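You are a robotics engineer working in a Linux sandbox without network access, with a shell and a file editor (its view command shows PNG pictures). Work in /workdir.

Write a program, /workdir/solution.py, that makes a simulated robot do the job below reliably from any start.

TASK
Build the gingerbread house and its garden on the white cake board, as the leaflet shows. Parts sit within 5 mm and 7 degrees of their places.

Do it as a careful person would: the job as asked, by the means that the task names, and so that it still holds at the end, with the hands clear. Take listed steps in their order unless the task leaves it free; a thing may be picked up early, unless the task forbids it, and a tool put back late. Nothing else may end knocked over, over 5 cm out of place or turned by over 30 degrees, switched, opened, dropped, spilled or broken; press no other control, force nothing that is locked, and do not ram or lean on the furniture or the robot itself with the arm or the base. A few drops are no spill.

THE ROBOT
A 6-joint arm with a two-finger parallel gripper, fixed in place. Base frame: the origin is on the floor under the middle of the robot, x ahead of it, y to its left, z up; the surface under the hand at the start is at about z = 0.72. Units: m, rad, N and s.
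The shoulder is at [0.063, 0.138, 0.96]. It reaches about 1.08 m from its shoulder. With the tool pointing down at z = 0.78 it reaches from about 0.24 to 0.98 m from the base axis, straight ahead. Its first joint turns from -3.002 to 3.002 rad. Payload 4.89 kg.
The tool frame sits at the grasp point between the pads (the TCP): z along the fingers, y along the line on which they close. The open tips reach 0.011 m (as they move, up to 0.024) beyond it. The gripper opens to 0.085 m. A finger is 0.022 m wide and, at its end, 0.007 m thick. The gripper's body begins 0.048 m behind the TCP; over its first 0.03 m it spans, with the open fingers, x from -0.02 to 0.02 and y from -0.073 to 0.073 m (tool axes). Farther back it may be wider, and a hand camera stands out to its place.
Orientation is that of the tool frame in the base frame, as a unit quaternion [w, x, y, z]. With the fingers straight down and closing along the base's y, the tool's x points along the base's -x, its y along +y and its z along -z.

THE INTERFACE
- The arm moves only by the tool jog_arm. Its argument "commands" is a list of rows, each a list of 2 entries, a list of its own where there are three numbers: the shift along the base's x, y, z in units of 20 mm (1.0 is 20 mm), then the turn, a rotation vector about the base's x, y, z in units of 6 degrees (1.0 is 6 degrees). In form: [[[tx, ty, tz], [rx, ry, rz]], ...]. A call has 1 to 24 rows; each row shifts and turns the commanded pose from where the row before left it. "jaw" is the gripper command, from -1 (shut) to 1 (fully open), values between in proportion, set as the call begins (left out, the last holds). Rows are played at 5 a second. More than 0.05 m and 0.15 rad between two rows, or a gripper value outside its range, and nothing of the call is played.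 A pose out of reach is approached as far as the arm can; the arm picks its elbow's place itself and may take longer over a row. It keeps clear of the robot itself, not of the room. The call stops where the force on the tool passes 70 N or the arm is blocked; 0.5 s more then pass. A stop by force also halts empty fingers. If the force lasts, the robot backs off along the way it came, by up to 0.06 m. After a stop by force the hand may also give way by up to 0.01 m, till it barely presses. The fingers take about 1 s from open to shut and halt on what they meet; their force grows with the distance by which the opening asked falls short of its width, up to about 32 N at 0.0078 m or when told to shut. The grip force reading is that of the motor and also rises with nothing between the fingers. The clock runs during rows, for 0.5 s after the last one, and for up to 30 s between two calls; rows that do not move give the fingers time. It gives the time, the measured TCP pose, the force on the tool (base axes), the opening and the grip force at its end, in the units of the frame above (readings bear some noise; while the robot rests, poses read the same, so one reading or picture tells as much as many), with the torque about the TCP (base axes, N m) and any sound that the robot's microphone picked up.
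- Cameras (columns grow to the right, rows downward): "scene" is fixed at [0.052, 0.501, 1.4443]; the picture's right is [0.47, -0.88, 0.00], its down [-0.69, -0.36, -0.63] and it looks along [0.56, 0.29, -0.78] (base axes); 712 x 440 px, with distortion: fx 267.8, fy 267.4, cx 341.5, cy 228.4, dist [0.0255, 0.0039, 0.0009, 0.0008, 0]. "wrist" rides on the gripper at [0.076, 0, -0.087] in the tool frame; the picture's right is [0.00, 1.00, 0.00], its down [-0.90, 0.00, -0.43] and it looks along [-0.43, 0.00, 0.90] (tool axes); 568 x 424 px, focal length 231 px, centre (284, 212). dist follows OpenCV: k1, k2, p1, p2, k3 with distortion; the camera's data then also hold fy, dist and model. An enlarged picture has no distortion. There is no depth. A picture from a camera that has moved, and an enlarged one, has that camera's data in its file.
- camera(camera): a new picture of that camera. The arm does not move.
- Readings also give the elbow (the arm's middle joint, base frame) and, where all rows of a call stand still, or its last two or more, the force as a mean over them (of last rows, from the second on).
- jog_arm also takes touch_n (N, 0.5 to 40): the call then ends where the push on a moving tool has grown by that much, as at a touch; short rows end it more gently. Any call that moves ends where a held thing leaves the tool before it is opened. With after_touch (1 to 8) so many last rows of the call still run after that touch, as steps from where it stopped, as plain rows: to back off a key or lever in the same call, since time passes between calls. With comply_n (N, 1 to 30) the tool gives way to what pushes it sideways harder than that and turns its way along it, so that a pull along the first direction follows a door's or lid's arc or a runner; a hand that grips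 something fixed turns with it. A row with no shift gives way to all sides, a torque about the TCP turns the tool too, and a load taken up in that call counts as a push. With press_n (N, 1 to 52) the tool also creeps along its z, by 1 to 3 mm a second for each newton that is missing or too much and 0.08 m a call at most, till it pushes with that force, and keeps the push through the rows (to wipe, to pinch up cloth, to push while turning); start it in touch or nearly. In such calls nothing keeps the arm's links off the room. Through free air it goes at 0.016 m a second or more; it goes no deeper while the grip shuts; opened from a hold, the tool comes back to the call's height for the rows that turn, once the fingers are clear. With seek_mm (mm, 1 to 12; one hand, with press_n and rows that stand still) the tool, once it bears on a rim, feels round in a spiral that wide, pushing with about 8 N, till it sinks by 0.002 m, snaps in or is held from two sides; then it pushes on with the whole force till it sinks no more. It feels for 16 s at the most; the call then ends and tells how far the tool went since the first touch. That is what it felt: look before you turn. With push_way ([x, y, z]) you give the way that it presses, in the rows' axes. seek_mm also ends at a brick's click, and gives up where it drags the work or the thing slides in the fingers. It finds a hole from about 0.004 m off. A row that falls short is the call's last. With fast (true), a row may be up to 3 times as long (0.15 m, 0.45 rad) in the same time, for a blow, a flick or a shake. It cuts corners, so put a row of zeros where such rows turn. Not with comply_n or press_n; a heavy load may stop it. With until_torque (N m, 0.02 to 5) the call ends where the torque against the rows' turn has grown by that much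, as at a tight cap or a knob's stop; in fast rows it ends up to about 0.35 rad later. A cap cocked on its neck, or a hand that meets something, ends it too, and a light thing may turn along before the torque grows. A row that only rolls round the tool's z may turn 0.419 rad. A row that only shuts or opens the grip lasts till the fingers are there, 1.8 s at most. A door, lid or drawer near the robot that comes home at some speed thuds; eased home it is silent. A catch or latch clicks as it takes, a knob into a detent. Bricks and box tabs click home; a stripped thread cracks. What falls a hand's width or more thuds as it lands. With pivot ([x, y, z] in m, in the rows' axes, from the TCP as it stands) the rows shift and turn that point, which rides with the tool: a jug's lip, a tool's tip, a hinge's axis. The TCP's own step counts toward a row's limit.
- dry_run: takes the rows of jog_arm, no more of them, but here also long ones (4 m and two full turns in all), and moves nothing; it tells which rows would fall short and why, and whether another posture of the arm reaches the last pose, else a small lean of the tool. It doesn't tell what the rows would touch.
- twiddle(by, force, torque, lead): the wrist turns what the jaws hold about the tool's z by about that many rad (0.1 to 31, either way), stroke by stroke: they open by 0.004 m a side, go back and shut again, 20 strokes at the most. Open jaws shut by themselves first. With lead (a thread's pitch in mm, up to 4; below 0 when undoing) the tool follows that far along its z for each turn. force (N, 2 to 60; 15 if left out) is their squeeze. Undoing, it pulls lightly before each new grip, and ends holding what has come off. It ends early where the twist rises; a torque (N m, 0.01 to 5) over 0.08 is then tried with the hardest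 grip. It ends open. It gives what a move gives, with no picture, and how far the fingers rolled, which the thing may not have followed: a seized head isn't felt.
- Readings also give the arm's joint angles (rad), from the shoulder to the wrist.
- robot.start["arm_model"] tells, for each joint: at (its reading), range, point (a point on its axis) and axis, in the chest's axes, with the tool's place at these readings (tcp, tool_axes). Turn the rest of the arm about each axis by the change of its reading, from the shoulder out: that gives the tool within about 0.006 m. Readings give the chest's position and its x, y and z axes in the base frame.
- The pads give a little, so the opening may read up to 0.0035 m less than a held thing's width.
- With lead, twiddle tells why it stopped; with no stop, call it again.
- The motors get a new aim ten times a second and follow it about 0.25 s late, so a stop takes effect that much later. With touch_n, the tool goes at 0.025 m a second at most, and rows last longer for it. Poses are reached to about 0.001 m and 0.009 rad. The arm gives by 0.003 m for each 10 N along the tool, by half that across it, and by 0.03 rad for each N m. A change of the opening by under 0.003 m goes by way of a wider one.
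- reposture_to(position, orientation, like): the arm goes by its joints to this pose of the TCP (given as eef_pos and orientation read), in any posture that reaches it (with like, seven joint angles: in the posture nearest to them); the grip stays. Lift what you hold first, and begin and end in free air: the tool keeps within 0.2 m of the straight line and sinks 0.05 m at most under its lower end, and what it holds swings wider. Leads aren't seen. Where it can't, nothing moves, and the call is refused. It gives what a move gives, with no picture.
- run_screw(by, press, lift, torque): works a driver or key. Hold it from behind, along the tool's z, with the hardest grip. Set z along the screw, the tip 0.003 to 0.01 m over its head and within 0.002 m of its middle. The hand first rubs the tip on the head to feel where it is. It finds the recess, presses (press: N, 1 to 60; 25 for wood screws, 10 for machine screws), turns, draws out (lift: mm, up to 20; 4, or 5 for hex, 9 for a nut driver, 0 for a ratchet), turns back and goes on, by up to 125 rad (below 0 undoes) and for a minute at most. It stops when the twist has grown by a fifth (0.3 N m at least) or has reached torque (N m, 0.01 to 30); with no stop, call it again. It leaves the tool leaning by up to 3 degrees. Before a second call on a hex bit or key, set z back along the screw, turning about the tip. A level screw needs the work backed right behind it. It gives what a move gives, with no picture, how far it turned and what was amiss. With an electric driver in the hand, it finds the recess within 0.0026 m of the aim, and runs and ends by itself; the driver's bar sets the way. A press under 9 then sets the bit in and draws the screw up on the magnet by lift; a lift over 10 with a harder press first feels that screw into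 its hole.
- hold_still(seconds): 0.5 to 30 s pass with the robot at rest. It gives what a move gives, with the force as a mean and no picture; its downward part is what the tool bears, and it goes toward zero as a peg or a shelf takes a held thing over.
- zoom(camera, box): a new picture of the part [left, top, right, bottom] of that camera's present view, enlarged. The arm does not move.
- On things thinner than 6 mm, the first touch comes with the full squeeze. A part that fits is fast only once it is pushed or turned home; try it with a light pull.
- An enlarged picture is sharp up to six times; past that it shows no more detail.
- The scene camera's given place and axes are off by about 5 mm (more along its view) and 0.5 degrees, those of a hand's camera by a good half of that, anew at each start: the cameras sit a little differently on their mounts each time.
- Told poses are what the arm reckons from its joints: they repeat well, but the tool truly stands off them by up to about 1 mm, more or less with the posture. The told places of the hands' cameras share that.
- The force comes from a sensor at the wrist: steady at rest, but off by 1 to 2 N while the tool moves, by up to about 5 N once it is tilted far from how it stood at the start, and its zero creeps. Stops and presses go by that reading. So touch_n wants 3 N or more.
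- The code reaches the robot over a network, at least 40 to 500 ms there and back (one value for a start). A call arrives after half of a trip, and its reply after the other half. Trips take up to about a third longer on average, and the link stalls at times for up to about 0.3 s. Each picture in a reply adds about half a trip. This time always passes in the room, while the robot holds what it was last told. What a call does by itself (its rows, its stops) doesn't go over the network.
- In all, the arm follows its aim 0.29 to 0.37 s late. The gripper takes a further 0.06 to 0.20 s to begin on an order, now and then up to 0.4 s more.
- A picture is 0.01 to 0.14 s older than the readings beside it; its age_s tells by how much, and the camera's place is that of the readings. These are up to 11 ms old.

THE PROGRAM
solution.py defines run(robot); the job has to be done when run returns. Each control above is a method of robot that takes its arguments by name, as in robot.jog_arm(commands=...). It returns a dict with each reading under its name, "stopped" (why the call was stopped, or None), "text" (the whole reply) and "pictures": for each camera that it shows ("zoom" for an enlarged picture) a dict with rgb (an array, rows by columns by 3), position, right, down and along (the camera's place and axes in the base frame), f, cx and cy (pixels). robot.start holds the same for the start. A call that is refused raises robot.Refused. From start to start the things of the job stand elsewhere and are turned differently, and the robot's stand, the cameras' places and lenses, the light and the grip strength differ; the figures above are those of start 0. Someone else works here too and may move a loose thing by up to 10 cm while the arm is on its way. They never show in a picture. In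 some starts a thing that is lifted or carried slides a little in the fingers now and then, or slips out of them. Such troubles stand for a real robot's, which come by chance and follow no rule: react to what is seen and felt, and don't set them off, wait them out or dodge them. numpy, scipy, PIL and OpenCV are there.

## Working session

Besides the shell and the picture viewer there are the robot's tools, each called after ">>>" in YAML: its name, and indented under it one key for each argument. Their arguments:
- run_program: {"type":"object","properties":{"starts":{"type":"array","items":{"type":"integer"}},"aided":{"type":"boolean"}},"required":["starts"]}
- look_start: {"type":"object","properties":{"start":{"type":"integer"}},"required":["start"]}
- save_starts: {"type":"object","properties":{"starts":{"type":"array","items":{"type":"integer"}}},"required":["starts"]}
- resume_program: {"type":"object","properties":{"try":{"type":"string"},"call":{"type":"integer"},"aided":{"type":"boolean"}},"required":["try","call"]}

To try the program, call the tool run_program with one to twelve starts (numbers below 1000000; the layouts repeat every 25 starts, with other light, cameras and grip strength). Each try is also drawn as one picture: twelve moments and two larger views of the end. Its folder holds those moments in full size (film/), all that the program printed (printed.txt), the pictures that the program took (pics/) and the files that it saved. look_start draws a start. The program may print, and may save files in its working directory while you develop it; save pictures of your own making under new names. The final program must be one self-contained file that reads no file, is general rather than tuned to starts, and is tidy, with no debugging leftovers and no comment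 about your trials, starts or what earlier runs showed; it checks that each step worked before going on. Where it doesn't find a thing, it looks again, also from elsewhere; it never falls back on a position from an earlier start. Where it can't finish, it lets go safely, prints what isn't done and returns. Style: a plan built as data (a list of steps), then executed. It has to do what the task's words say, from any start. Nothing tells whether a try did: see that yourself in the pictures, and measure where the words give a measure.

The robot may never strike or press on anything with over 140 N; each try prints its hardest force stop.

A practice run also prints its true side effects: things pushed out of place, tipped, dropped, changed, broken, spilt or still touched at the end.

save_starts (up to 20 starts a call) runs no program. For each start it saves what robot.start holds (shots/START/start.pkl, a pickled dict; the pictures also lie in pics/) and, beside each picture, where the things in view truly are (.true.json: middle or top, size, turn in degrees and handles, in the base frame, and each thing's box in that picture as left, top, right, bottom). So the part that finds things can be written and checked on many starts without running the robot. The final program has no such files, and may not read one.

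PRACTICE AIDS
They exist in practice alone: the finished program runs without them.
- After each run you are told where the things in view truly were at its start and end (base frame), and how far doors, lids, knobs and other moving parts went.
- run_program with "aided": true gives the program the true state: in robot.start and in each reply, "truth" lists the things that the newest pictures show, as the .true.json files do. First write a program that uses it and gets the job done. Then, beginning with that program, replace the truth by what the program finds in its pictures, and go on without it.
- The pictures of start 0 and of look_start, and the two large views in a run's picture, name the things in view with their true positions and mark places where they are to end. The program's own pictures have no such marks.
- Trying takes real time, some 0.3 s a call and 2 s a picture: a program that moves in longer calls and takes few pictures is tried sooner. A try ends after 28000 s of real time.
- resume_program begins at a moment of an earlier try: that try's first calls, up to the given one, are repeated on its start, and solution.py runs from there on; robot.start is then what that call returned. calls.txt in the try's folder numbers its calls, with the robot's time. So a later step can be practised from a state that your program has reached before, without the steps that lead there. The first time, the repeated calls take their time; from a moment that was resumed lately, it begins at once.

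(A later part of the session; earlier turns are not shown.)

```bash
cd /workdir; cat src/h_grasp.py src/i_hand.py
```

```text
# ---------------------------------------------------------------- choosing grasps

@dataclass(eq=False)
class Pinch:
    """Where the pads may bear on a part (mm)."""
    spots: list             # points midway between the pads that they should cover
    ways: list              # the directions along which they may close
    width: float
    shut: float             # the opening asked for: a light grip, as biscuits snap, but one that the fingers are sure of
    open: float             # the opening to come and go with
    floor: float = -99      # the fingertips stay above this height of the part
    play: float = 0.7       # degrees by which the part may sit askew between the pads
    cost: float = 0

    def __post_init__(self):
        self.spots, self.floor = np.array(self.spots, float) * MM, self.floor * MM
        self.width, self.shut, self.open = self.width * MM, self.shut * MM, self.open * MM
        self.axes = [frame(np.column_stack([np.cross(way, down), way, down])) @ turn(0, angle, 0)
                     for way in self.ways for down in [unit(np.cross(way, np.cross(way, UP)))]
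                     for angle in np.arange(-180, 180, 10) * DEG]


ACROSS_X, ACROSS_Y = ([level(angle), -level(angle)] for angle in (0, np.pi / 2))
CORNERWISE = [level(angle * DEG) for angle in (40, 140, 220, 320)]
ALL_ROUND = [level(angle) for angle in np.arange(0, 360, 15) * DEG]


def by_the_faces(shape, depth):
    low = shape.high / MM - depth
    return Pinch([(x, 0, low + z) for x in (-6, 0, 6) for z in (3, 8, 13)], ACROSS_Y, 6, 4.55, 12)


PINCHES = {
    GABLE: [by_the_faces(GABLE, 40)], WALL: [by_the_faces(WALL, 22)], FENCE: [by_the_faces(FENCE, 20)],
    FOOT: [by_the_faces(FOOT, 30)], TIP: [by_the_faces(TIP, 18)],
    ROOF: [Pinch([(0, 0, z) for z in range(10, 17)], ALL_ROUND, 17.6, 15, 30, floor=7.5, play=2)],
    CHIMNEY: [Pinch([(x, 0, z) for x in (-5, 0, 5) for z in (22, 27, 32)], ACROSS_Y, 22.4, 20.2, 34),
              Pinch([(0, y, z) for y in (-3, 0, 3) for z in (22, 27, 32)], ACROSS_X, 33.9, 31.7, 46, cost=0.3),
              Pinch([(0, 0, z) for z in (22, 27, 32)], CORNERWISE, 40.2, 37.7, 52, play=6, cost=4)],
    LOLLIPOP: [Pinch(np.vstack([np.eye(3), -np.eye(3)]) * 2.5 + BALL_AT * UP, ALL_ROUND, 21.8, 19, 28.5, play=4)],
    **{shape: [Pinch([(0, 0, z) for z in range(7, 13)], ALL_ROUND, 17.6, 15, 28, play=2)] for shape in GUMDROPS.values()},
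}


@dataclass
class Transfer:
    """A way to take a part from where it is to a goal."""
    pinch: Pinch
    hold: np.ndarray        # the tool's pose in the part's frame
    goal: np.ndarray        # the part's pose at the end
    cost: float


AWKWARD = 3.3       # the cost of a transfer above which a stop on the way is considered
PAD_PLACES = np.array([(aside, 0, depth) for aside in np.arange(-9, 10, 1.5) for depth in np.arange(0, 17, 0.75)]) * MM


def pads_on(pinch, axes, poses, obstacles):
    """The hold with those axes that covers the spots best, the fingertips staying free at all of the part's poses."""
    reach, middle = tip_reach(pinch.width), pinch.spots.mean(0)
    spots = (pinch.spots - middle) @ axes[:3, :3] - PAD_PLACES[:, None]
    cover = np.clip(np.minimum(11 * MM - abs(spots[..., 0]), -spots[..., 2]) / (2.5 * MM), 0, 1).mean(1)
    costs = 4 * (1 - cover) + 12 * abs(PAD_PLACES[:, 0]) + 8 * PAD_PLACES[:, 2]
    tips = np.array([(x * 11 * MM, side * y, 0) for x in (-1, 0, 1) for side in (-1, 1)
                     for y in (pinch.width / 2, pinch.open / 2 + 7 * MM)])
    tips = middle + (PAD_PLACES[:, None] + tips) @ axes[:3, :3].T
    gaps = np.min([obstacles.gaps(carry(pose, tips).reshape(-1, 3), 0.01).reshape(len(tips), -1).min(1) for pose in poses], 0)
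    costs = costs + 150 * np.maximum(3 * MM - gaps, 0) + 2 * (gaps < 1.3 * MM)
    costs[(gaps < 0.5 * MM) | (tips[..., 2].min(1) < pinch.floor) | (cover < 0.5)] = np.inf
    best = costs.argmin()
    return frame(axes[:3, :3], middle + axes[:3, :3] @ (PAD_PLACES[best] - reach * UP)), costs[best]


def stand_off(shape, transfer):
    """How far the tool draws back along its z to have the fingertips well clear of the part."""
    corners = carry(inverse(transfer.hold), shape.cloud)
    between = corners[(abs(corners[:, 0]) < 0.02) & (abs(corners[:, 1]) < transfer.pinch.open / 2 + 0.015)]
    return tip_reach(transfer.pinch.width) - between[:, 2].min() + 0.012


def strain(tool):
    """A cost for leaning the tool and for coming near the arm's limits; inf out of reach."""
    lean = angle_between(tool[:3, 2], -UP)
    joints = joints_for(tool) if lean < 72 * DEG else None
    if joints is None:
        return np.inf
    margin = np.minimum(joints - JOINT_RANGE[:, 0], JOINT_RANGE[:, 1] - joints)
    return (lean / (45 * DEG)) ** 2 + 8 * max(lean - 48 * DEG, 0) + 3 * np.maximum(0.35 - margin, 0).sum() + 0.04 * abs(joints[5])


def remembered(method):
    """For a planner's questions about a pinch and a pose of the tool, which come up again and again."""
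    def answer(self, pinch, tool, *more):
        key = (method, pinch, *np.round(tool[:3].ravel(), 4))
        if key not in self.answers:
            self.answers[key] = method(self, pinch, tool, *more)
        return self.answers[key]
    return answer


class Planner:
    """Finds ways to take one part from pose to pose among the other things."""

    def __init__(self, scene, thing):
        self.scene, self.shape, self.obstacles, self.answers = scene, thing.shape, Obstacles(scene, thing), {}
        self.surface = cKDTree(thing.shape.cloud)

    @remembered
    def toll(self, pinch, tool):
        cost = strain(tool)
        return cost if cost == np.inf else cost + 200 * max(-self.obstacles.room(tool, pinch.open), 0)

    @remembered
    def possible(self, pinch, tool, axes, pose, lift):
        """Whether the pinch can be made so on the part at that pose, the other end of the way left aside."""
        hold, cost = pads_on(pinch, axes, (pose,), self.obstacles)
        return cost < np.inf and self.room(Transfer(pinch, hold, pose, 0), pose, lift) > 0

    def room(self, transfer, pose, lift):
        """The least gap round the hand as it comes to the part at a pose, and as it lifts it."""
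        pinch, hold, balls = transfer.pinch, transfer.hold, hand_balls(transfer.pinch.open)
        way, tool = [hold] + line(hold, hold @ shift(0, 0, -stand_off(self.shape, transfer)), 0.012), pose @ hold
        return min([(self.surface.query(carry(hold, balls[:, :3]))[0] - balls[:, 3]).min()]
                   + [self.obstacles.room(pose @ step, pinch.open) for step in way]
                   + [self.obstacles.room(step, pinch.width) for step in line(tool, moved(tool, lift * UP), 0.015)])

    def ranked_grasps(self, start, goal):
        """The grasps (cost, pinch, axes, rough hold, goal as spun) that may serve at both ends, by a rough cost."""
        ends, options = [goal @ spin for spin in spins(self.shape)], []
        for pinch in PINCHES[self.shape]:
            for axes in pinch.axes:
                rough = frame(axes[:3, :3], pinch.spots.mean(0) - tip_reach(pinch.width) * axes[:3, 2])
                tool, blind = start @ rough, max(goal[2, :3] @ axes[:3, 0], 0)
                if self.shape is LOLLIPOP and goal[2, 2] > 0.9 and blind > 0.1:      # the ball would hide the stick
                    continue
                if abs(tool[2, 1]) < 0.45 and self.toll(pinch, tool) < np.inf:
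                    cost = self.toll(pinch, tool) + 6 * tool[2, 1] ** 2 + pinch.cost + 0.3 * blind
                    options += [(cost + self.toll(pinch, end @ rough), pinch, axes, rough, end) for end in ends]
        return sorted((option for option in options if option[0] < 12), key=lambda option: option[0])

    def best_transfer(self, start, goal, patience=40):
        """The cheapest way from start to goal in one grasp, or None."""
        obstacles, best = self.obstacles, None
        lifts = [obstacles.lift_to_clear(self.shape, pose) + 0.03 for pose in (start, goal)]
        for cost, pinch, axes, rough, end in self.ranked_grasps(start, goal):
            if patience <= 0 or best and cost >= best.cost:
                break
            ends = list(zip((start, end), lifts))
            if not all(self.possible(pinch, pose @ rough, axes, pose, lift) for pose, lift in ends):
                continue
            patience -= 2 if best else 1
            hold, fit_cost = pads_on(pinch, axes, (start, end), obstacles)
            transfer = Transfer(pinch, hold, end, cost + fit_cost)
            rooms = [self.room(transfer, pose, lift) for pose, lift in ends] if fit_cost < np.inf else [0]
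            if min(rooms) > 0.2 * MM:
                back = hold @ shift(0, 0, -stand_off(self.shape, transfer))
                for room, pose in zip(rooms, (start, end)):
                    transfer.cost += 100 * max(3 * MM - room, 0) + 1.5 * (room < 0.8 * MM)
                    transfer.cost += 30 * max(0.016 - obstacles.room(pose @ back, pinch.open), 0)
                transfer.cost += 3 * obstacles.masked(Thing(self.shape, end), carry(end @ hold, CAMERA[:3, 3]))
                best = transfer if best is None or transfer.cost < best.cost else best
        return best

    def parking_places(self, rest):
        """Poses in which the part could rest so on the pink board, with room all round; the handiest first."""
        if MAT not in self.scene.furniture:
            return []
        mat, (tipped, period), places = self.scene.furniture[MAT].pose, RESTS[self.shape][rest], []
        for yaw in np.arange(0, period, 45 * DEG) if period else [0]:
            lying = turn(0, 0, yaw) @ resting(self.shape, tipped)
            points, options = carry(lying, self.shape.sketch[:50]), []
            for x, y in product(np.arange(-0.09, 0.091, 0.02), np.arange(-0.1, 0.061, 0.02)):
                gap = min(self.obstacles.tree.query(carry(mat, points + (x, y, 0)), distance_upper_bound=0.06)[0].min(), 0.06)
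                if gap > 0.012 and (abs(points[:, :2] + (x, y)) < (0.125, 0.135)).all():
                    options.append((gap - 0.05 * np.hypot(x + 0.02, y + 0.03), mat @ shift(x, y, 0) @ lying))
            places += sorted(options, key=lambda option: -option[0])[:1]
        return [pose for _, pose in sorted(places, key=lambda place: -place[0])]

    def next_transfer(self, start, goal, stops=2):
        """The first transfer on a way to the goal with at most so many stops on the pink board; or None.

        Its cost is that of the worst transfer on the way; a stop is made only where going direct is awkward.
        """
        best = self.best_transfer(start, goal)
        for further in range(stops):
            for place in (place for rest in range(len(RESTS[self.shape])) for place in self.parking_places(rest)):
                if best and (best.cost < AWKWARD or further):
                    return best
                first = self.best_transfer(start, place, 16)
                onward = first and self.next_transfer(squared(self.shape, first.goal), goal, further)
                if onward:
                    first.cost = max(first.cost - first.pinch.cost, onward.cost) + 0.6
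                    best = first if best is None or first.cost < best.cost else best
        return best


# ---------------------------------------------------------------- taking and setting down

HOVER = 0.022      # the gap under a load as it sets out and as it arrives
ALONG, ACROSS, BOTH = np.array([1, 0]), np.array([0, 1]), np.array([1, 1])      # level ways, as the pads lie
FEELERS = np.array([(1, 0), (-1, 0), (0, 1), (0, -1), (2, 0), (-2, 0), (1, 1), (-1, -1), (1, -1), (-1, 1),
                    (0, 2), (0, -2)])


@dataclass
class Load:
    """What the hand holds."""
    shape: Shape
    pinch: Pinch
    pose: np.ndarray        # in the tool's frame
    source: np.ndarray      # where it was taken from
    grasp: np.ndarray       # the tool's pose there

    @property
    def points(self):
        return carry(self.pose, self.shape.sketch)

    @property
    def room(self):
        """Its points, and those to which it may sag as it slides in the fingers."""
        return np.vstack([self.points, self.points + 8 * MM * UP])


def free_ways(shape, height):
    """The ways in which a part that has landed so high may be off; a tree tip has two ledges that tell."""
    if shape is TIP and 0.015 < height < 0.04:
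        return ALONG if height > 26.5 * MM else ACROSS
    return BOTH


class Handler(Surveyor):
    """Takes parts and sets them down."""

    def __init__(self, robot):
        super().__init__(robot)
        self.load = None

    @property
    def held(self):
        return Thing(self.load.shape, self.arm.pose @ self.load.pose)

    @property
    def ways(self):
        """The level directions along the pads, towards the camera, and across them."""
        across = unit(self.arm.aim[:3, 1] * (1, 1, 0))
        return np.array([np.cross(UP, across), across])

    def tool_for(self, pose):
        return pose @ inverse(self.load.pose)

    def holds(self, pinch):
        return self.arm.squeeze > 1.2 and self.arm.opening > pinch.width - 3.5 * MM

    def take(self, thing, transfer):
        arm, scene, pinch = self.arm, self.scene, transfer.pinch
        back = shift(0, 0, -stand_off(thing.shape, transfer))
        arm.ready(pinch.open)
        self.travel(thing.pose @ transfer.hold @ back)
        view = arm.picture(np.vstack([thing.corners, disc(thing.middle, 0.025)]))
        turns = (2, 0.2, 2) if thing.standing else (1, 1, 2)
        found = refit(scene, thing, [view], slack_of((1.5, 2, 0.4), turns), (4, 3, 1.5, 0.6))
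        if found.merit < 0.25 and found.share < 0.5:
            raise Trouble("its part was not under the hand")
        thing.pose = nearest_spin(thing.shape, found.pose, thing.pose)
        grasp = thing.pose @ transfer.hold
        arm.follow([grasp @ back])
        if arm.go(grasp, 4 * MM, touch_n=5):
            if np.linalg.norm(step_between(arm.pose, grasp)[:3]) > 2.5 * MM:
                arm.go(grasp @ back, 0.01)
                raise Trouble("the fingers met something")
            arm.follow([moved(arm.aim, 0.7 * MM * UP)])
        arm.grip(pinch.shut)
        if arm.crash or not self.holds(pinch) or arm.opening > pinch.width + 3 * MM:
            thing.state = "broken" if arm.crash else "loose"
            arm.grip(pinch.open)
            arm.go(grasp @ back, 0.01)
            raise Trouble("the fingers did not get hold of its part")
        hold = nudged(transfer.hold, offset(grasp, arm.pose) * (1, 0, 1, 0, 1, 0))      # the pads centre the part
        scene.parts.remove(thing)
        self.load = Load(thing.shape, pinch, inverse(hold), thing.pose, arm.pose)
        lift = Obstacles(scene).lift_to_clear(thing.shape, thing.pose)
        if arm.go(moved(arm.aim, (lift + HOVER) * UP), 5 * MM):
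            raise Trouble(arm.stopped)

    def sight_load(self, goal, radius, doubt):
        """A picture of the load and of so much round its goal; mends the load's pose in the hand."""
        arm, load = self.arm, self.load
        if not self.holds(load.pinch):
            raise Trouble("its part slipped out of the fingers")
        view = arm.picture(np.vstack([self.held.corners, disc(goal[:3, 3], radius)]), 1.12)
        found = fit_held(self.scene, self.held, load.pinch, view, doubt)
        if found.good(0.35, 8):
            load.pose = inverse(arm.pose) @ found.pose
        return view

    def hidden(self, view, but=None):
        """The scene's mask, with the load."""
        mask = self.scene.hidden(view, but)
        if self.load:
            outline = view.silhouette(self.load.shape.solids, view.tool @ self.load.pose)
            mask |= cv2.dilate(outline, np.ones((7, 7), np.uint8))
        return {view: mask}

    def vantage(self, pose):
        """A shift from a pose of the load that bares what is under it to the camera, if there is room for one."""
        tool, obstacles = self.tool_for(pose), Obstacles(self.scene)
        along, across = unit(tool[:3, :2].T * (1, 1, 0))
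        for by in (toward * along + aside * across for toward in (0.012, 0) for aside in (0.013, -0.013)):
            if obstacles.clear(line(tool, moved(tool, by), 3 * MM), self.arm.opening, self.load.points, 3 * MM):
                return by
        return np.zeros(3)

    def lower(self, pose, stride=1.2 * MM, touch_n=3):
        """Moves the load gently to a pose and rests there; returns whether it touched something on the way."""
        tool = self.tool_for(pose)
        stopped = self.arm.follow(line(self.arm.aim, tool, stride, 0.02) + [tool] * 2, touch_n=touch_n)
        if not self.holds(self.load.pinch):
            raise Trouble("its part slipped out of the fingers")
        return bool(stopped)

    def steer(self, pose, ways, point=(0, 0, 0)):
        """Brings the load to a pose, and a point of it exactly so in those ways; returns False at a touch.

        The joints stick on small moves, so each correction comes with a run-up.
        """
        if self.lower(pose, 4 * MM, 4):
            return False
        arm, axes = self.arm, np.vstack([self.ways * ways[:, None], UP])
        for _ in range(4):
            miss = axes @ (carry(pose, point) - carry(self.held.pose, point))
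            if (abs(miss) < np.array([0.3, 0.3, 0.7]) * MM).all():
                break
            mended = moved(arm.aim, 0.8 * miss @ axes)
            arm.follow([moved(mended, 3 * MM * axes.sum(0))] + [mended] * 3)
            arm.aim = self.tool_for(pose)
        return True

    def height_over(self, goal):
        return self.held.pose[2, 3] - goal[2, 3]

    def tuck_in(self, goal, lift):
        """Leads a long biscuit into its slot: one corner first, slid to the slot's end, and then the other."""
        arm, half, obstacles = self.arm, self.load.shape.half_base, Obstacles(self.scene)

        def corner(end, along, height, tilt):
            raised = goal @ shift(end * along * MM, 0, (SLOT_DEEP + height) * MM)
            return pivoted(raised, (end * half, 0, 0), turn(0, end * tilt * DEG, 0))

        end = max((1, -1), key=lambda end: obstacles.room(self.tool_for(corner(end, 1.2, -2, 3)), arm.opening))
        if lift > 2 * SLOT_DEEP * MM:       # a wall has to pass between the gables first
            if not self.steer(moved(goal, (lift + MM) * UP), BOTH) or self.lower(corner(end, 0, 4, 0), 1.7 * MM):
                return False
        if not self.steer(corner(end, -1.2, 2, 3), BOTH, (end * half, 0, 0)):
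            return False
        arm.follow([arm.aim] * 4)
        free = arm.force[2]
        if self.lower(corner(end, -1.2, -2, 3), 0.8 * MM) or arm.force[2] > free + 1.8:
            return False
        way = [arm.aim] + [self.tool_for(corner(end, *stage))
                           for stage in ((0.9, -2, 3), (0.9, -2, 0), (0.9, -4, 0), (0, -4, 0))]
        arm.follow([pose for a, b in zip(way, way[1:]) for pose in line(a, b, MM, 0.012)] + way[-1:] * 2)
        return arm.force[2] < free + 4 and self.lower(moved(goal, -3 * MM * UP)) and self.height_over(goal) < 3 * MM

    def feel_in(self, goal, lift, socket):
        """Lowers the load to its goal; where it lands on a rim, it is raised, set a little aside and tried again."""
        shape = self.load.shape
        spots, ways, hover, ledge = [np.zeros(3)], BOTH, lift + MM, np.inf
        while spots:
            spot = spots.pop(0)
            if not self.steer(moved(goal, spot + hover * UP), ways * bool(socket)):
                return False
            touched = (self.lower(moved(goal, spot + (hover - 5.5 * MM) * UP), 0.6 * MM)
                       or self.lower(moved(goal, spot - 5 * MM * UP)))
            height = self.height_over(goal)
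            if height < np.clip(socket / 2, 3 * MM, 6 * MM):
                return touched or not socket
            if height < ledge - 3 * MM and socket:
                ways, stride = free_ways(shape, height), (0.75 if shape.flat else 1.3) * MM
                spots = [spot + stride * feeler @ self.ways for feeler in FEELERS if (feeler * ways == feeler).all()]
                if shape is LOLLIPOP and abs(height - socket) < 5 * MM:
                    self.slide_along_sight(height - socket)
                    spots.insert(0, spot)
                ledge = self.height_over(goal)
            hover = ledge + 2.5 * MM
            self.arm.go(moved(self.arm.aim, 2.5 * MM * UP))
        return False

    def slide_along_sight(self, lower):
        """The load's foot was felt to be so much lower than thought: it is farther along the camera's line of sight."""
        pose = self.held.pose
        sight = pose[:3, 3] - carry(self.arm.pose, CAMERA[:3, 3])
        self.load.pose = inverse(self.arm.pose) @ moved(pose, sight * lower / -sight[2])

    def release(self):
        """Opens the fingers and draws them back; returns the thing that was held."""
        arm, load, thing = self.arm, self.load, self.held
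        self.scene.parts.append(thing)
        self.load = None
        arm.grip(load.pinch.open)
        back = stand_off(load.shape, Transfer(load.pinch, inverse(load.pose), thing.pose, 0))
        arm.go(arm.aim @ shift(0, 0, -back), 8 * MM)
        return thing

    def put_back(self):
        """Sets the load down where it was taken, with the hand as it stood then."""
        load = self.load

        def place():
            pose = load.grasp @ load.pose
            lowest = [carry(each, load.shape.corners)[:, 2].min() for each in (load.source, pose)]
            return pose if load.shape is LOLLIPOP else moved(pose, (lowest[0] - lowest[1]) * UP)

        lift = Obstacles(self.scene).lift_to_clear(load.shape, place())
        self.travel(self.tool_for(moved(place(), (lift + HOVER) * UP)), load.room)
        self.sight_load(load.source, 0.03, "bumped")
        if not self.feel_in(place(), lift + 3 * MM, RAIL_HIGH * Thing(load.shape, load.source).standing):
            self.lower(moved(self.held.pose, -0.03 * UP))
        self.release().pose = load.source

    def recover(self):
        """After trouble: gets the hand empty and free."""
        arm = self.arm
        if self.load and not arm.follow([arm.aim]) and self.holds(self.load.pinch):
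            with suppress(Trouble):
                self.put_back()
        if self.load and self.holds(self.load.pinch):
            with suppress(Trouble):
                self.lower(moved(self.held.pose, -0.3 * UP), 3 * MM)
        if self.load:
            self.lose(self.release())
```

```bash
cd /workdir; cat src/j_job.py src/g_look.py
```

```text
# ---------------------------------------------------------------- the job

OUT_OF_REACH = "no part for it can be found and reached"
SECOND_TRIES = np.array([(0, 0), (0, 0), (0.8, 0.7), (-0.8, -0.7), (0.8, -0.7), (-0.8, 0.7)]) * MM


class Builder(Handler):
    """Carries out the steps."""

    def __init__(self, robot):
        super().__init__(robot)
        self.done, self.begun = {}, set()

    def goal_of(self, step):
        return (self.done[step.over].pose if step.over else self.scene.board) @ step.place

    def build(self, step):
        """Gets a part into the step's place; returns None, or why it could not."""
        if not all(name in self.done for name in step.needs):
            return "what it rests on is not there"
        troubles = []
        while len(troubles) < 12 and troubles.count(OUT_OF_REACH) < 3:
            try:
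                if self.attempt(step):
                    return None
                troubles.append("its part did not come to sit right")
            except (Trouble, self.arm.robot.Refused) as trouble:
                troubles.append(str(trouble))
                with suppress(Trouble, self.arm.robot.Refused):
                    self.recover()
        return troubles[-1]

    def attempt(self, step):
        """Takes a part to the step's place, or to a stop on the way there; returns whether the step is done."""
        if step in self.begun and self.scene.missing(step.shape) and self.found_in_place(step):
            return True
        thing, transfer = self.choose(step)
        final = error_of(step.shape, transfer.goal, self.goal_of(step))[0] < MM
        self.take(thing, transfer)
        if final:
            self.begun.add(step)
            return self.check(step, self.insert(step, transfer.goal))
        self.park(transfer.goal)
        return False

    def found_in_place(self, step):
        """Whether a part that was lost from sight sits in the step's place after all."""
        self.scene.parts.append(Thing(step.shape, self.goal_of(step)))
        return self.check(step, self.scene.parts[-1])

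    def choose(self, step):
        """A loose part for the step, freshly seen, and the way to take it."""
        scene, goal = self.scene, self.goal_of(step)
        if not scene.loose(step.shape) and scene.missing(step.shape):
            self.hunt([], [step.shape])
        for thing in sorted(scene.loose(step.shape), key=lambda part: (
                np.linalg.norm(part.middle - goal[:3, 3]) > 0.1, np.linalg.norm(part.middle - AXIS))):
            found, _ = self.sight(thing, slack_of((4, 4, 1), (0.7, 0.7, 5) if thing.standing else 5), 0.6)
            if found.merit < 0.5:
                self.lose(thing)
                raise Trouble("its part was not where it had been")
            thing.pose = squared(step.shape, found.pose)
            transfer = Planner(scene, thing).next_transfer(thing.pose, goal)
            if transfer:
                return thing, transfer
        raise Trouble(OUT_OF_REACH)

    def squared_to(self, goal):
        """The goal as spun to suit the load, if the hand has room there."""
        goal = nearest_spin(self.load.shape, goal, self.held.pose)
        if Obstacles(self.scene).room(self.tool_for(goal), self.load.pinch.open) < -2 * MM:
            raise Trouble("its part sat askew in the fingers")
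        return goal

    def park(self, goal):
        """Sets the load down on the pink board."""
        load = self.load
        lift = Obstacles(self.scene).lift_to_clear(load.shape, goal)
        self.travel(self.tool_for(moved(goal, (lift + HOVER) * UP)), load.room)
        self.sight_load(goal, 0.05, "fresh")
        if not self.feel_in(self.squared_to(goal), lift + 3 * MM, 0.0):
            raise Trouble("its part could not be set down on the way")
        self.release()

    def insert(self, step, planned):
        """Brings the load into the step's place and lets go of it; returns the thing."""
        arm, load, long = self.arm, self.load, step.shape in (GABLE, WALL, FENCE)
        lift = Obstacles(self.scene).lift_to_clear(load.shape, planned)
        aside = self.vantage(moved(planned, (lift + 4 * MM) * UP)) if load.shape.flat else np.zeros(3)
        self.travel(self.tool_for(moved(planned, aside + (lift + HOVER) * UP)), load.room)
        goal = self.sight_goal(step, 0.09, "fresh")
        for count, nudge in enumerate(SECOND_TRIES if long else SECOND_TRIES[:2]):
            self.lower(moved(goal, aside + (lift + (4 if step.socket else 12) * MM) * UP), 4 * MM, 4)
            if step.socket or count:
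                goal = self.sight_goal(step, 0.05, "bumped" if count else "slight")
            if (self.tuck_in(moved(goal, nudge @ self.ways), lift) if long
                    else self.feel_in(goal, lift + 2 * MM * (not step.socket), step.socket)):
                return self.release()
            arm.go(moved(arm.aim, (lift + 8 * MM - self.height_over(goal)) * UP), 4 * MM)
        raise Trouble("its part would not go into its place")

    def sight_goal(self, step, radius, doubt):
        """Looks at the load and at its place in one picture, so that the camera's errors cancel; returns the goal."""
        view = self.sight_load(self.goal_of(step), radius, doubt)
        if not self.track_board(view, doubt != "slight"):
            view = self.arm.picture()
            found = self.sight_board(view, self.hidden(view))
            if found is None:
                raise Trouble("the cake board was not where it had been")
            far = np.linalg.norm(step_between(self.scene.board, found.pose) / slack_of(8, 3)) > 1
            self.scene.move_board(found.pose)
            if far:
                raise Trouble("the cake board had been moved")
            view = self.sight_load(self.goal_of(step), radius, "slight")
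            self.track_board(view, True)
        if step.over:
            foot = self.done[step.over]
            slack = slack_of((0.8, 0.8, 0.3), (0.2, 0.2, 1))
            found = refit(self.scene, foot, [view], slack, (2, 1, 0.4), self.hidden(view, foot))
            foot.pose = found.pose if found.good(0.5, 12) else foot.pose
        return self.squared_to(self.goal_of(step))

    def track_board(self, view, loosely):
        """Mends the cake board's pose from a view; returns False if it plainly is not where it was."""
        search = ((slack_of((2, 2, 0.6), (0.1, 0.1, 0.7)), (3, 1.5, 0.6), 3.5 * MM) if loosely
                  else (slack_of((0.8, 0.8, 0.5), (0.1, 0.1, 0.3)), (1.5, 0.6), 0))
        found = self.follow_board(view, self.hidden(view), *search)
        if found.good(0.6, 8):
            self.scene.move_board(found.pose)
        return found.sought < 30 or found.share > 0.6

    def check(self, step, thing):
        """Looks whether a part sits in the step's place, and notes it."""
        thing.pose, thing.state = nearest_spin(step.shape, self.goal_of(step), thing.pose), "placed"
        found, view = self.sight(thing, slack_of((1, 0.8, 1), (0.7, 1.5, 0.7)) if thing.standing else slack_of(2, 3), 0.6)
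        self.track_board(view, True)
        if sits_right(step.shape, found.pose, self.goal_of(step)) if found.merit > 0.42 else found.fill > 0.85:
            self.done[step.name] = thing
            return True
        thing.state = "loose"
        self.done.pop(step.name, None)
        if found.merit > 0.42:
            thing.pose = found.pose
        else:
            self.lose(thing)
        return False


def run(robot):
    builder = Builder(robot)
    try:
        builder.survey()
    except Trouble as trouble:
        print(f"Nothing is built: {trouble}.")
        return
    faults = {step: builder.build(step) for step in PLAN}
    for step, why in faults.items():
        if why:
            print(f"Not done: {step.name} ({why}).")
    if not any(faults.values()):
        print("The house and its garden are built.")


# ---------------------------------------------------------------- looking round

def disc(middle, radius):
    return middle + np.c_[circle(radius, corners=8), np.zeros(8)]


class Surveyor:
    """Moves the hand about and keeps the scene up to date."""

    def __init__(self, robot):
        self.arm, self.scene = Arm(robot), Scene()
        self.fixed_camera, self.sweeps_left = robot.start["pictures"]["scene"], 4

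    def travel(self, pose, load=None):
        route = Obstacles(self.scene).route(self.arm.aim, pose, self.arm.opening, load)
        if route is None:
            raise Trouble("no free way")
        if self.arm.follow(route):
            raise Trouble(self.arm.stopped)
        self.arm.trim()

    def look(self, point, radius=None, distance=0.4, bearing=None, dip=60 * DEG, thing=None):
        """A view of a point, enlarged to hold that radius: as nearly from the asked side as room and sight allow."""
        bearing = heading(point - AXIS) if bearing is None else bearing
        obstacles, others, options = Obstacles(self.scene), Obstacles(self.scene, thing), []
        for aside, steeper, farther in product((0, 20, -20, 45, -45, 75, -75, 110, -110), (0, -12, 12, 24), (1, 1.2, 1.5)):
            pose = looking(point, distance * farther, bearing + aside * DEG, dip + steeper * DEG)
            cost = abs(aside) / 45 + abs(steeper) / 15 + (farther - 1) * 4
            if thing and joints_for(pose) is not None:
                cost += 6 * others.masked(thing, carry(pose, CAMERA[:3, 3]))
                cost += 3 * thing.standing * (1 - abs(level(bearing + aside * DEG) @ thing.pose[:3, 1]))
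            options.append((cost, pose))
        for _, pose in sorted(options, key=lambda option: option[0]):
            if (min(obstacles.room(pose, opening, floor=0.05) for opening in (FULL_OPENING, self.arm.opening)) > 0.02
                    and obstacles.route(self.arm.aim, pose, self.arm.opening)):
                self.travel(pose)
                if self.arm.opening < FULL_OPENING - 5 * MM:
                    self.arm.grip(FULL_OPENING)
                if radius is None:
                    return self.arm.picture()
                return self.arm.picture(np.vstack([disc(point, radius), thing.corners if thing else point]))
        raise Trouble("no place to look from")

    def looks(self, *requests):
        """The views for those of the requests (arguments of look) that can be had."""
        views = []
        for request in requests:
            with suppress(Trouble):
                views.append(self.look(*request))
        return views

    def first_sight_of_board(self):
        """Wide views, beginning where the fixed camera points, until one shows the cake board."""
        eye, along = np.array(self.fixed_camera["position"]), np.array(self.fixed_camera["along"])
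        facing = heading(self.arm.pose[:3, 3] - AXIS)
        facing += np.clip(wrapped(heading(eye + along * (TABLE_TOP - eye[2]) / along[2] - AXIS) - facing), -30 * DEG, 30 * DEG)
        for aside, reach in ((0, 0.6), (20, 0.6), (-20, 0.6), (0, 0.75), (45, 0.6), (-35, 0.6), (75, 0.6)):
            point = AXIS + reach * level(facing + aside * DEG) + (TABLE_TOP + BOARD_THICK) * UP
            views = self.looks((point, None, 0.55, None, 65 * DEG))
            found = views and find_board(views, point, 0.5, np.arange(0, 360, 4) * DEG)
            if found:
                return found.pose
        raise Trouble("the cake board is not in sight")

    def survey(self):
        """Finds the cake board, calibrates the camera on it, and finds the furniture and the parts."""
        scene, lens = self.scene, self.arm.lens
        scene.move_board(self.first_sight_of_board())
        middle = scene.board[:3, 3]
        ahead = heading(middle - AXIS)
        behind = frame(origin=middle) @ turn(0, 0, ahead - np.pi / 2)
        wide = self.looks(*[(carry(behind, (x, 0.16, 0)), None, 0.61, ahead, 52 * DEG) for x in (-0.2, 0, 0.2)])
        scene.move_board(fit_board(scene.board, wide, slack_of(5, (0.1, 0.1, 3)), (3, 1.5, 1)).pose)
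        self.furnish(wide)
        scene.clutter = TRAY_THICK + GABLE.high + 0.01
        close = self.looks(*[(middle, 0.14, 0.28, ahead + aside * DEG, dip * DEG)
                             for aside, dip in ((60, 50), (30, 80), (0, 48), (-30, 80), (-60, 50))])
        sightings = {view: self.sight_board(view, {view: scene.hidden(view)}) for view in close}
        sightings = {view: found.pose for view, found in sightings.items() if found}
        if len(sightings) < 3:
            raise Trouble("the cake board does not show well enough")
        board = calibrate(lens, sightings)
        scene.move_board(frame(origin=board[:3, 3]) @ turn(0, 0, heading(board[:3, 0])))
        scene.top = board[2, 3] - BOARD_THICK
        self.furnish(wide)
        for x, bearing in ((-0.25, 10), (0.25, -10), (0, 0)):
            if len(scene.furniture) < 4 or scene.wall is None:
                wide += self.looks((carry(behind, (x, 0.05, 0)), 0.33, 0.52, ahead + bearing * DEG, 65 * DEG))
                self.furnish(wide)
        self.find_parts()
        scene.clutter = 0.0

    def follow_board(self, view, hidden, slack, reaches, span):
        """A fit of the cake board near where it was; the slots' floors can mislead it, so other starts are tried too."""
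        board = self.scene.board
        board = patch_at(board[:3, 3], self.scene.top + BOARD_THICK) @ turn(0, 0, heading(board[:3, 0]))
        first = fit_board(board, [view], slack, reaches, hidden, True)
        starts = [board @ shift(x * span, y * span, 0) @ turn(0, 0, yaw * span / 0.12)
                  for x, y, yaw in product((0, -1, 1), repeat=3) if span and first.share < 0.85 and (x or y or yaw)]
        fits = [first] + [fit_board(start, [view], slack, reaches[-3:], hidden, True) for start in starts]
        return max(fits, key=lambda found: 1.12 * found.count + 3 if found is first else found.count)

    def sight_board(self, view, hidden):
        """The cake board in one view, even if it has been moved; or None."""
        found = self.follow_board(view, hidden, slack_of(4, (0.3, 0.3, 1.5)), (5, 3, 1.5, 0.7), 6 * MM)
        if found.good(0.55, 25):
            return found
        return find_board([view], self.scene.board[:3, 3], 0.13, np.arange(0, 360, 3) * DEG, hidden)

    def furnish(self, views):
        """Finds the leaflet, the two parts boards and the wall in wide views."""
        scene = self.scene
        self.arm.lens.white = white_of(scene.board, views)
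        scene.furniture = {BOARD: scene.furniture[BOARD]}
        hidden = {view: view.silhouette(BOARD.solids, scene.board, view.hand.copy()) for view in views}
        for shape in (LEAFLET, MAT, RACK):
            thing = find_leaflet(scene, views) if shape is LEAFLET else find_tray(shape, scene, views, hidden)
            if thing:
                scene.furniture[shape] = thing
                for view in views:
                    view.silhouette(shape.solids, thing.pose, hidden[view])
        scene.wall = find_wall(scene, views, hidden) if MAT in scene.furniture else None

    def find_parts(self):
        scene, table = self.scene, self.scene.table
        ahead = heading(table[:3, 1])
        stations = [(-0.3, 0.0, 25, 52), (-0.3, 0.0, -12, 50), (0.0, -0.06, 0, 68), (0.25, -0.04, -10, 62),
                    (0.42, -0.04, -35, 62), (0.44, 0.2, -20, 56), (0.2, 0.2, 5, 60)]
        views = self.looks(*[(carry(table, (x, y, 0.02)), 0.2, 0.43, ahead + aside * DEG, dip * DEG) for x, y, aside, dip in stations])
        self.hunt(search(scene, views, table @ shift(0.05, 0.07, 0), (0.6, 0.36), 3 * MM, 0.6), KIT)

    def hunt(self, leads, shapes):
        """Looks closely at the leads, and then all over the table, till no part of those shapes is missing."""
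        scene, tried = self.scene, []
        table = carry(scene.table, [(x, y, 0) for y in (-0.12, 0.06, 0.24) for x in (0.48, 0.3, 0.12, -0.06, -0.24, -0.42)])
        queue = [(point, 0.08) for point in leads[:6]] + [(point, 0.14) for point in table if self.sweeps_left > 0]
        while queue and any(scene.missing(shape) for shape in shapes):
            point, radius = queue.pop(0)
            self.sweeps_left -= (radius > 0.1) / len(table)
            if radius < 0.1 and any(np.linalg.norm(point - other) < 0.03 for other in tried):
                continue
            tried += [point] * (radius < 0.1)
            queue = [(lead, 0.08) for lead in self.search_round(point, radius)[:2] if len(tried) < 14] + queue

    def search_round(self, point, radius):
        """Looks at a spot from two sides for missing parts; returns the doubtful finds."""
        point, ahead = np.r_[point[:2], self.scene.top + 0.02], heading(point - AXIS)
        views = self.looks(*[(point, radius, 0.16 + 1.2 * radius, ahead + aside * DEG, 55 * DEG) for aside in (30, -30)])
        return search(self.scene, views, patch_at(point, self.scene.top), (radius + 0.08,) * 2, 2.5 * MM, 0.52)

    def lose(self, thing):
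        """Forgets where a part was and searches for it, first nearby."""
        self.scene.parts.remove(thing)
        self.hunt(self.search_round(thing.middle, 0.11 + thing.shape.radius / 2), [thing.shape])

    def sight(self, thing, slack, least):
        """Looks at a part from one side, if need be from two more; returns the best fit and its view."""
        ahead, sightings = heading(thing.middle - AXIS), []
        for aside, dip in ((0, 50), (55, 62), (-55, 62)):
            view = self.look(thing.middle, thing.shape.radius + 0.035, 0.19 + thing.shape.radius / 2,
                             ahead + aside * DEG, dip * DEG, thing)
            found = refit(self.scene, thing, [view], slack, (5, 3, 1.5, 0.6), guesses=other_poses(thing))
            sightings.append((found, view))
            if found.merit > least or found.sought > 20 and found.fill < 0.3:
                break
        return max(sightings, key=lambda sighting: sighting[0].merit + 0.1 * sighting[0].fill)
```

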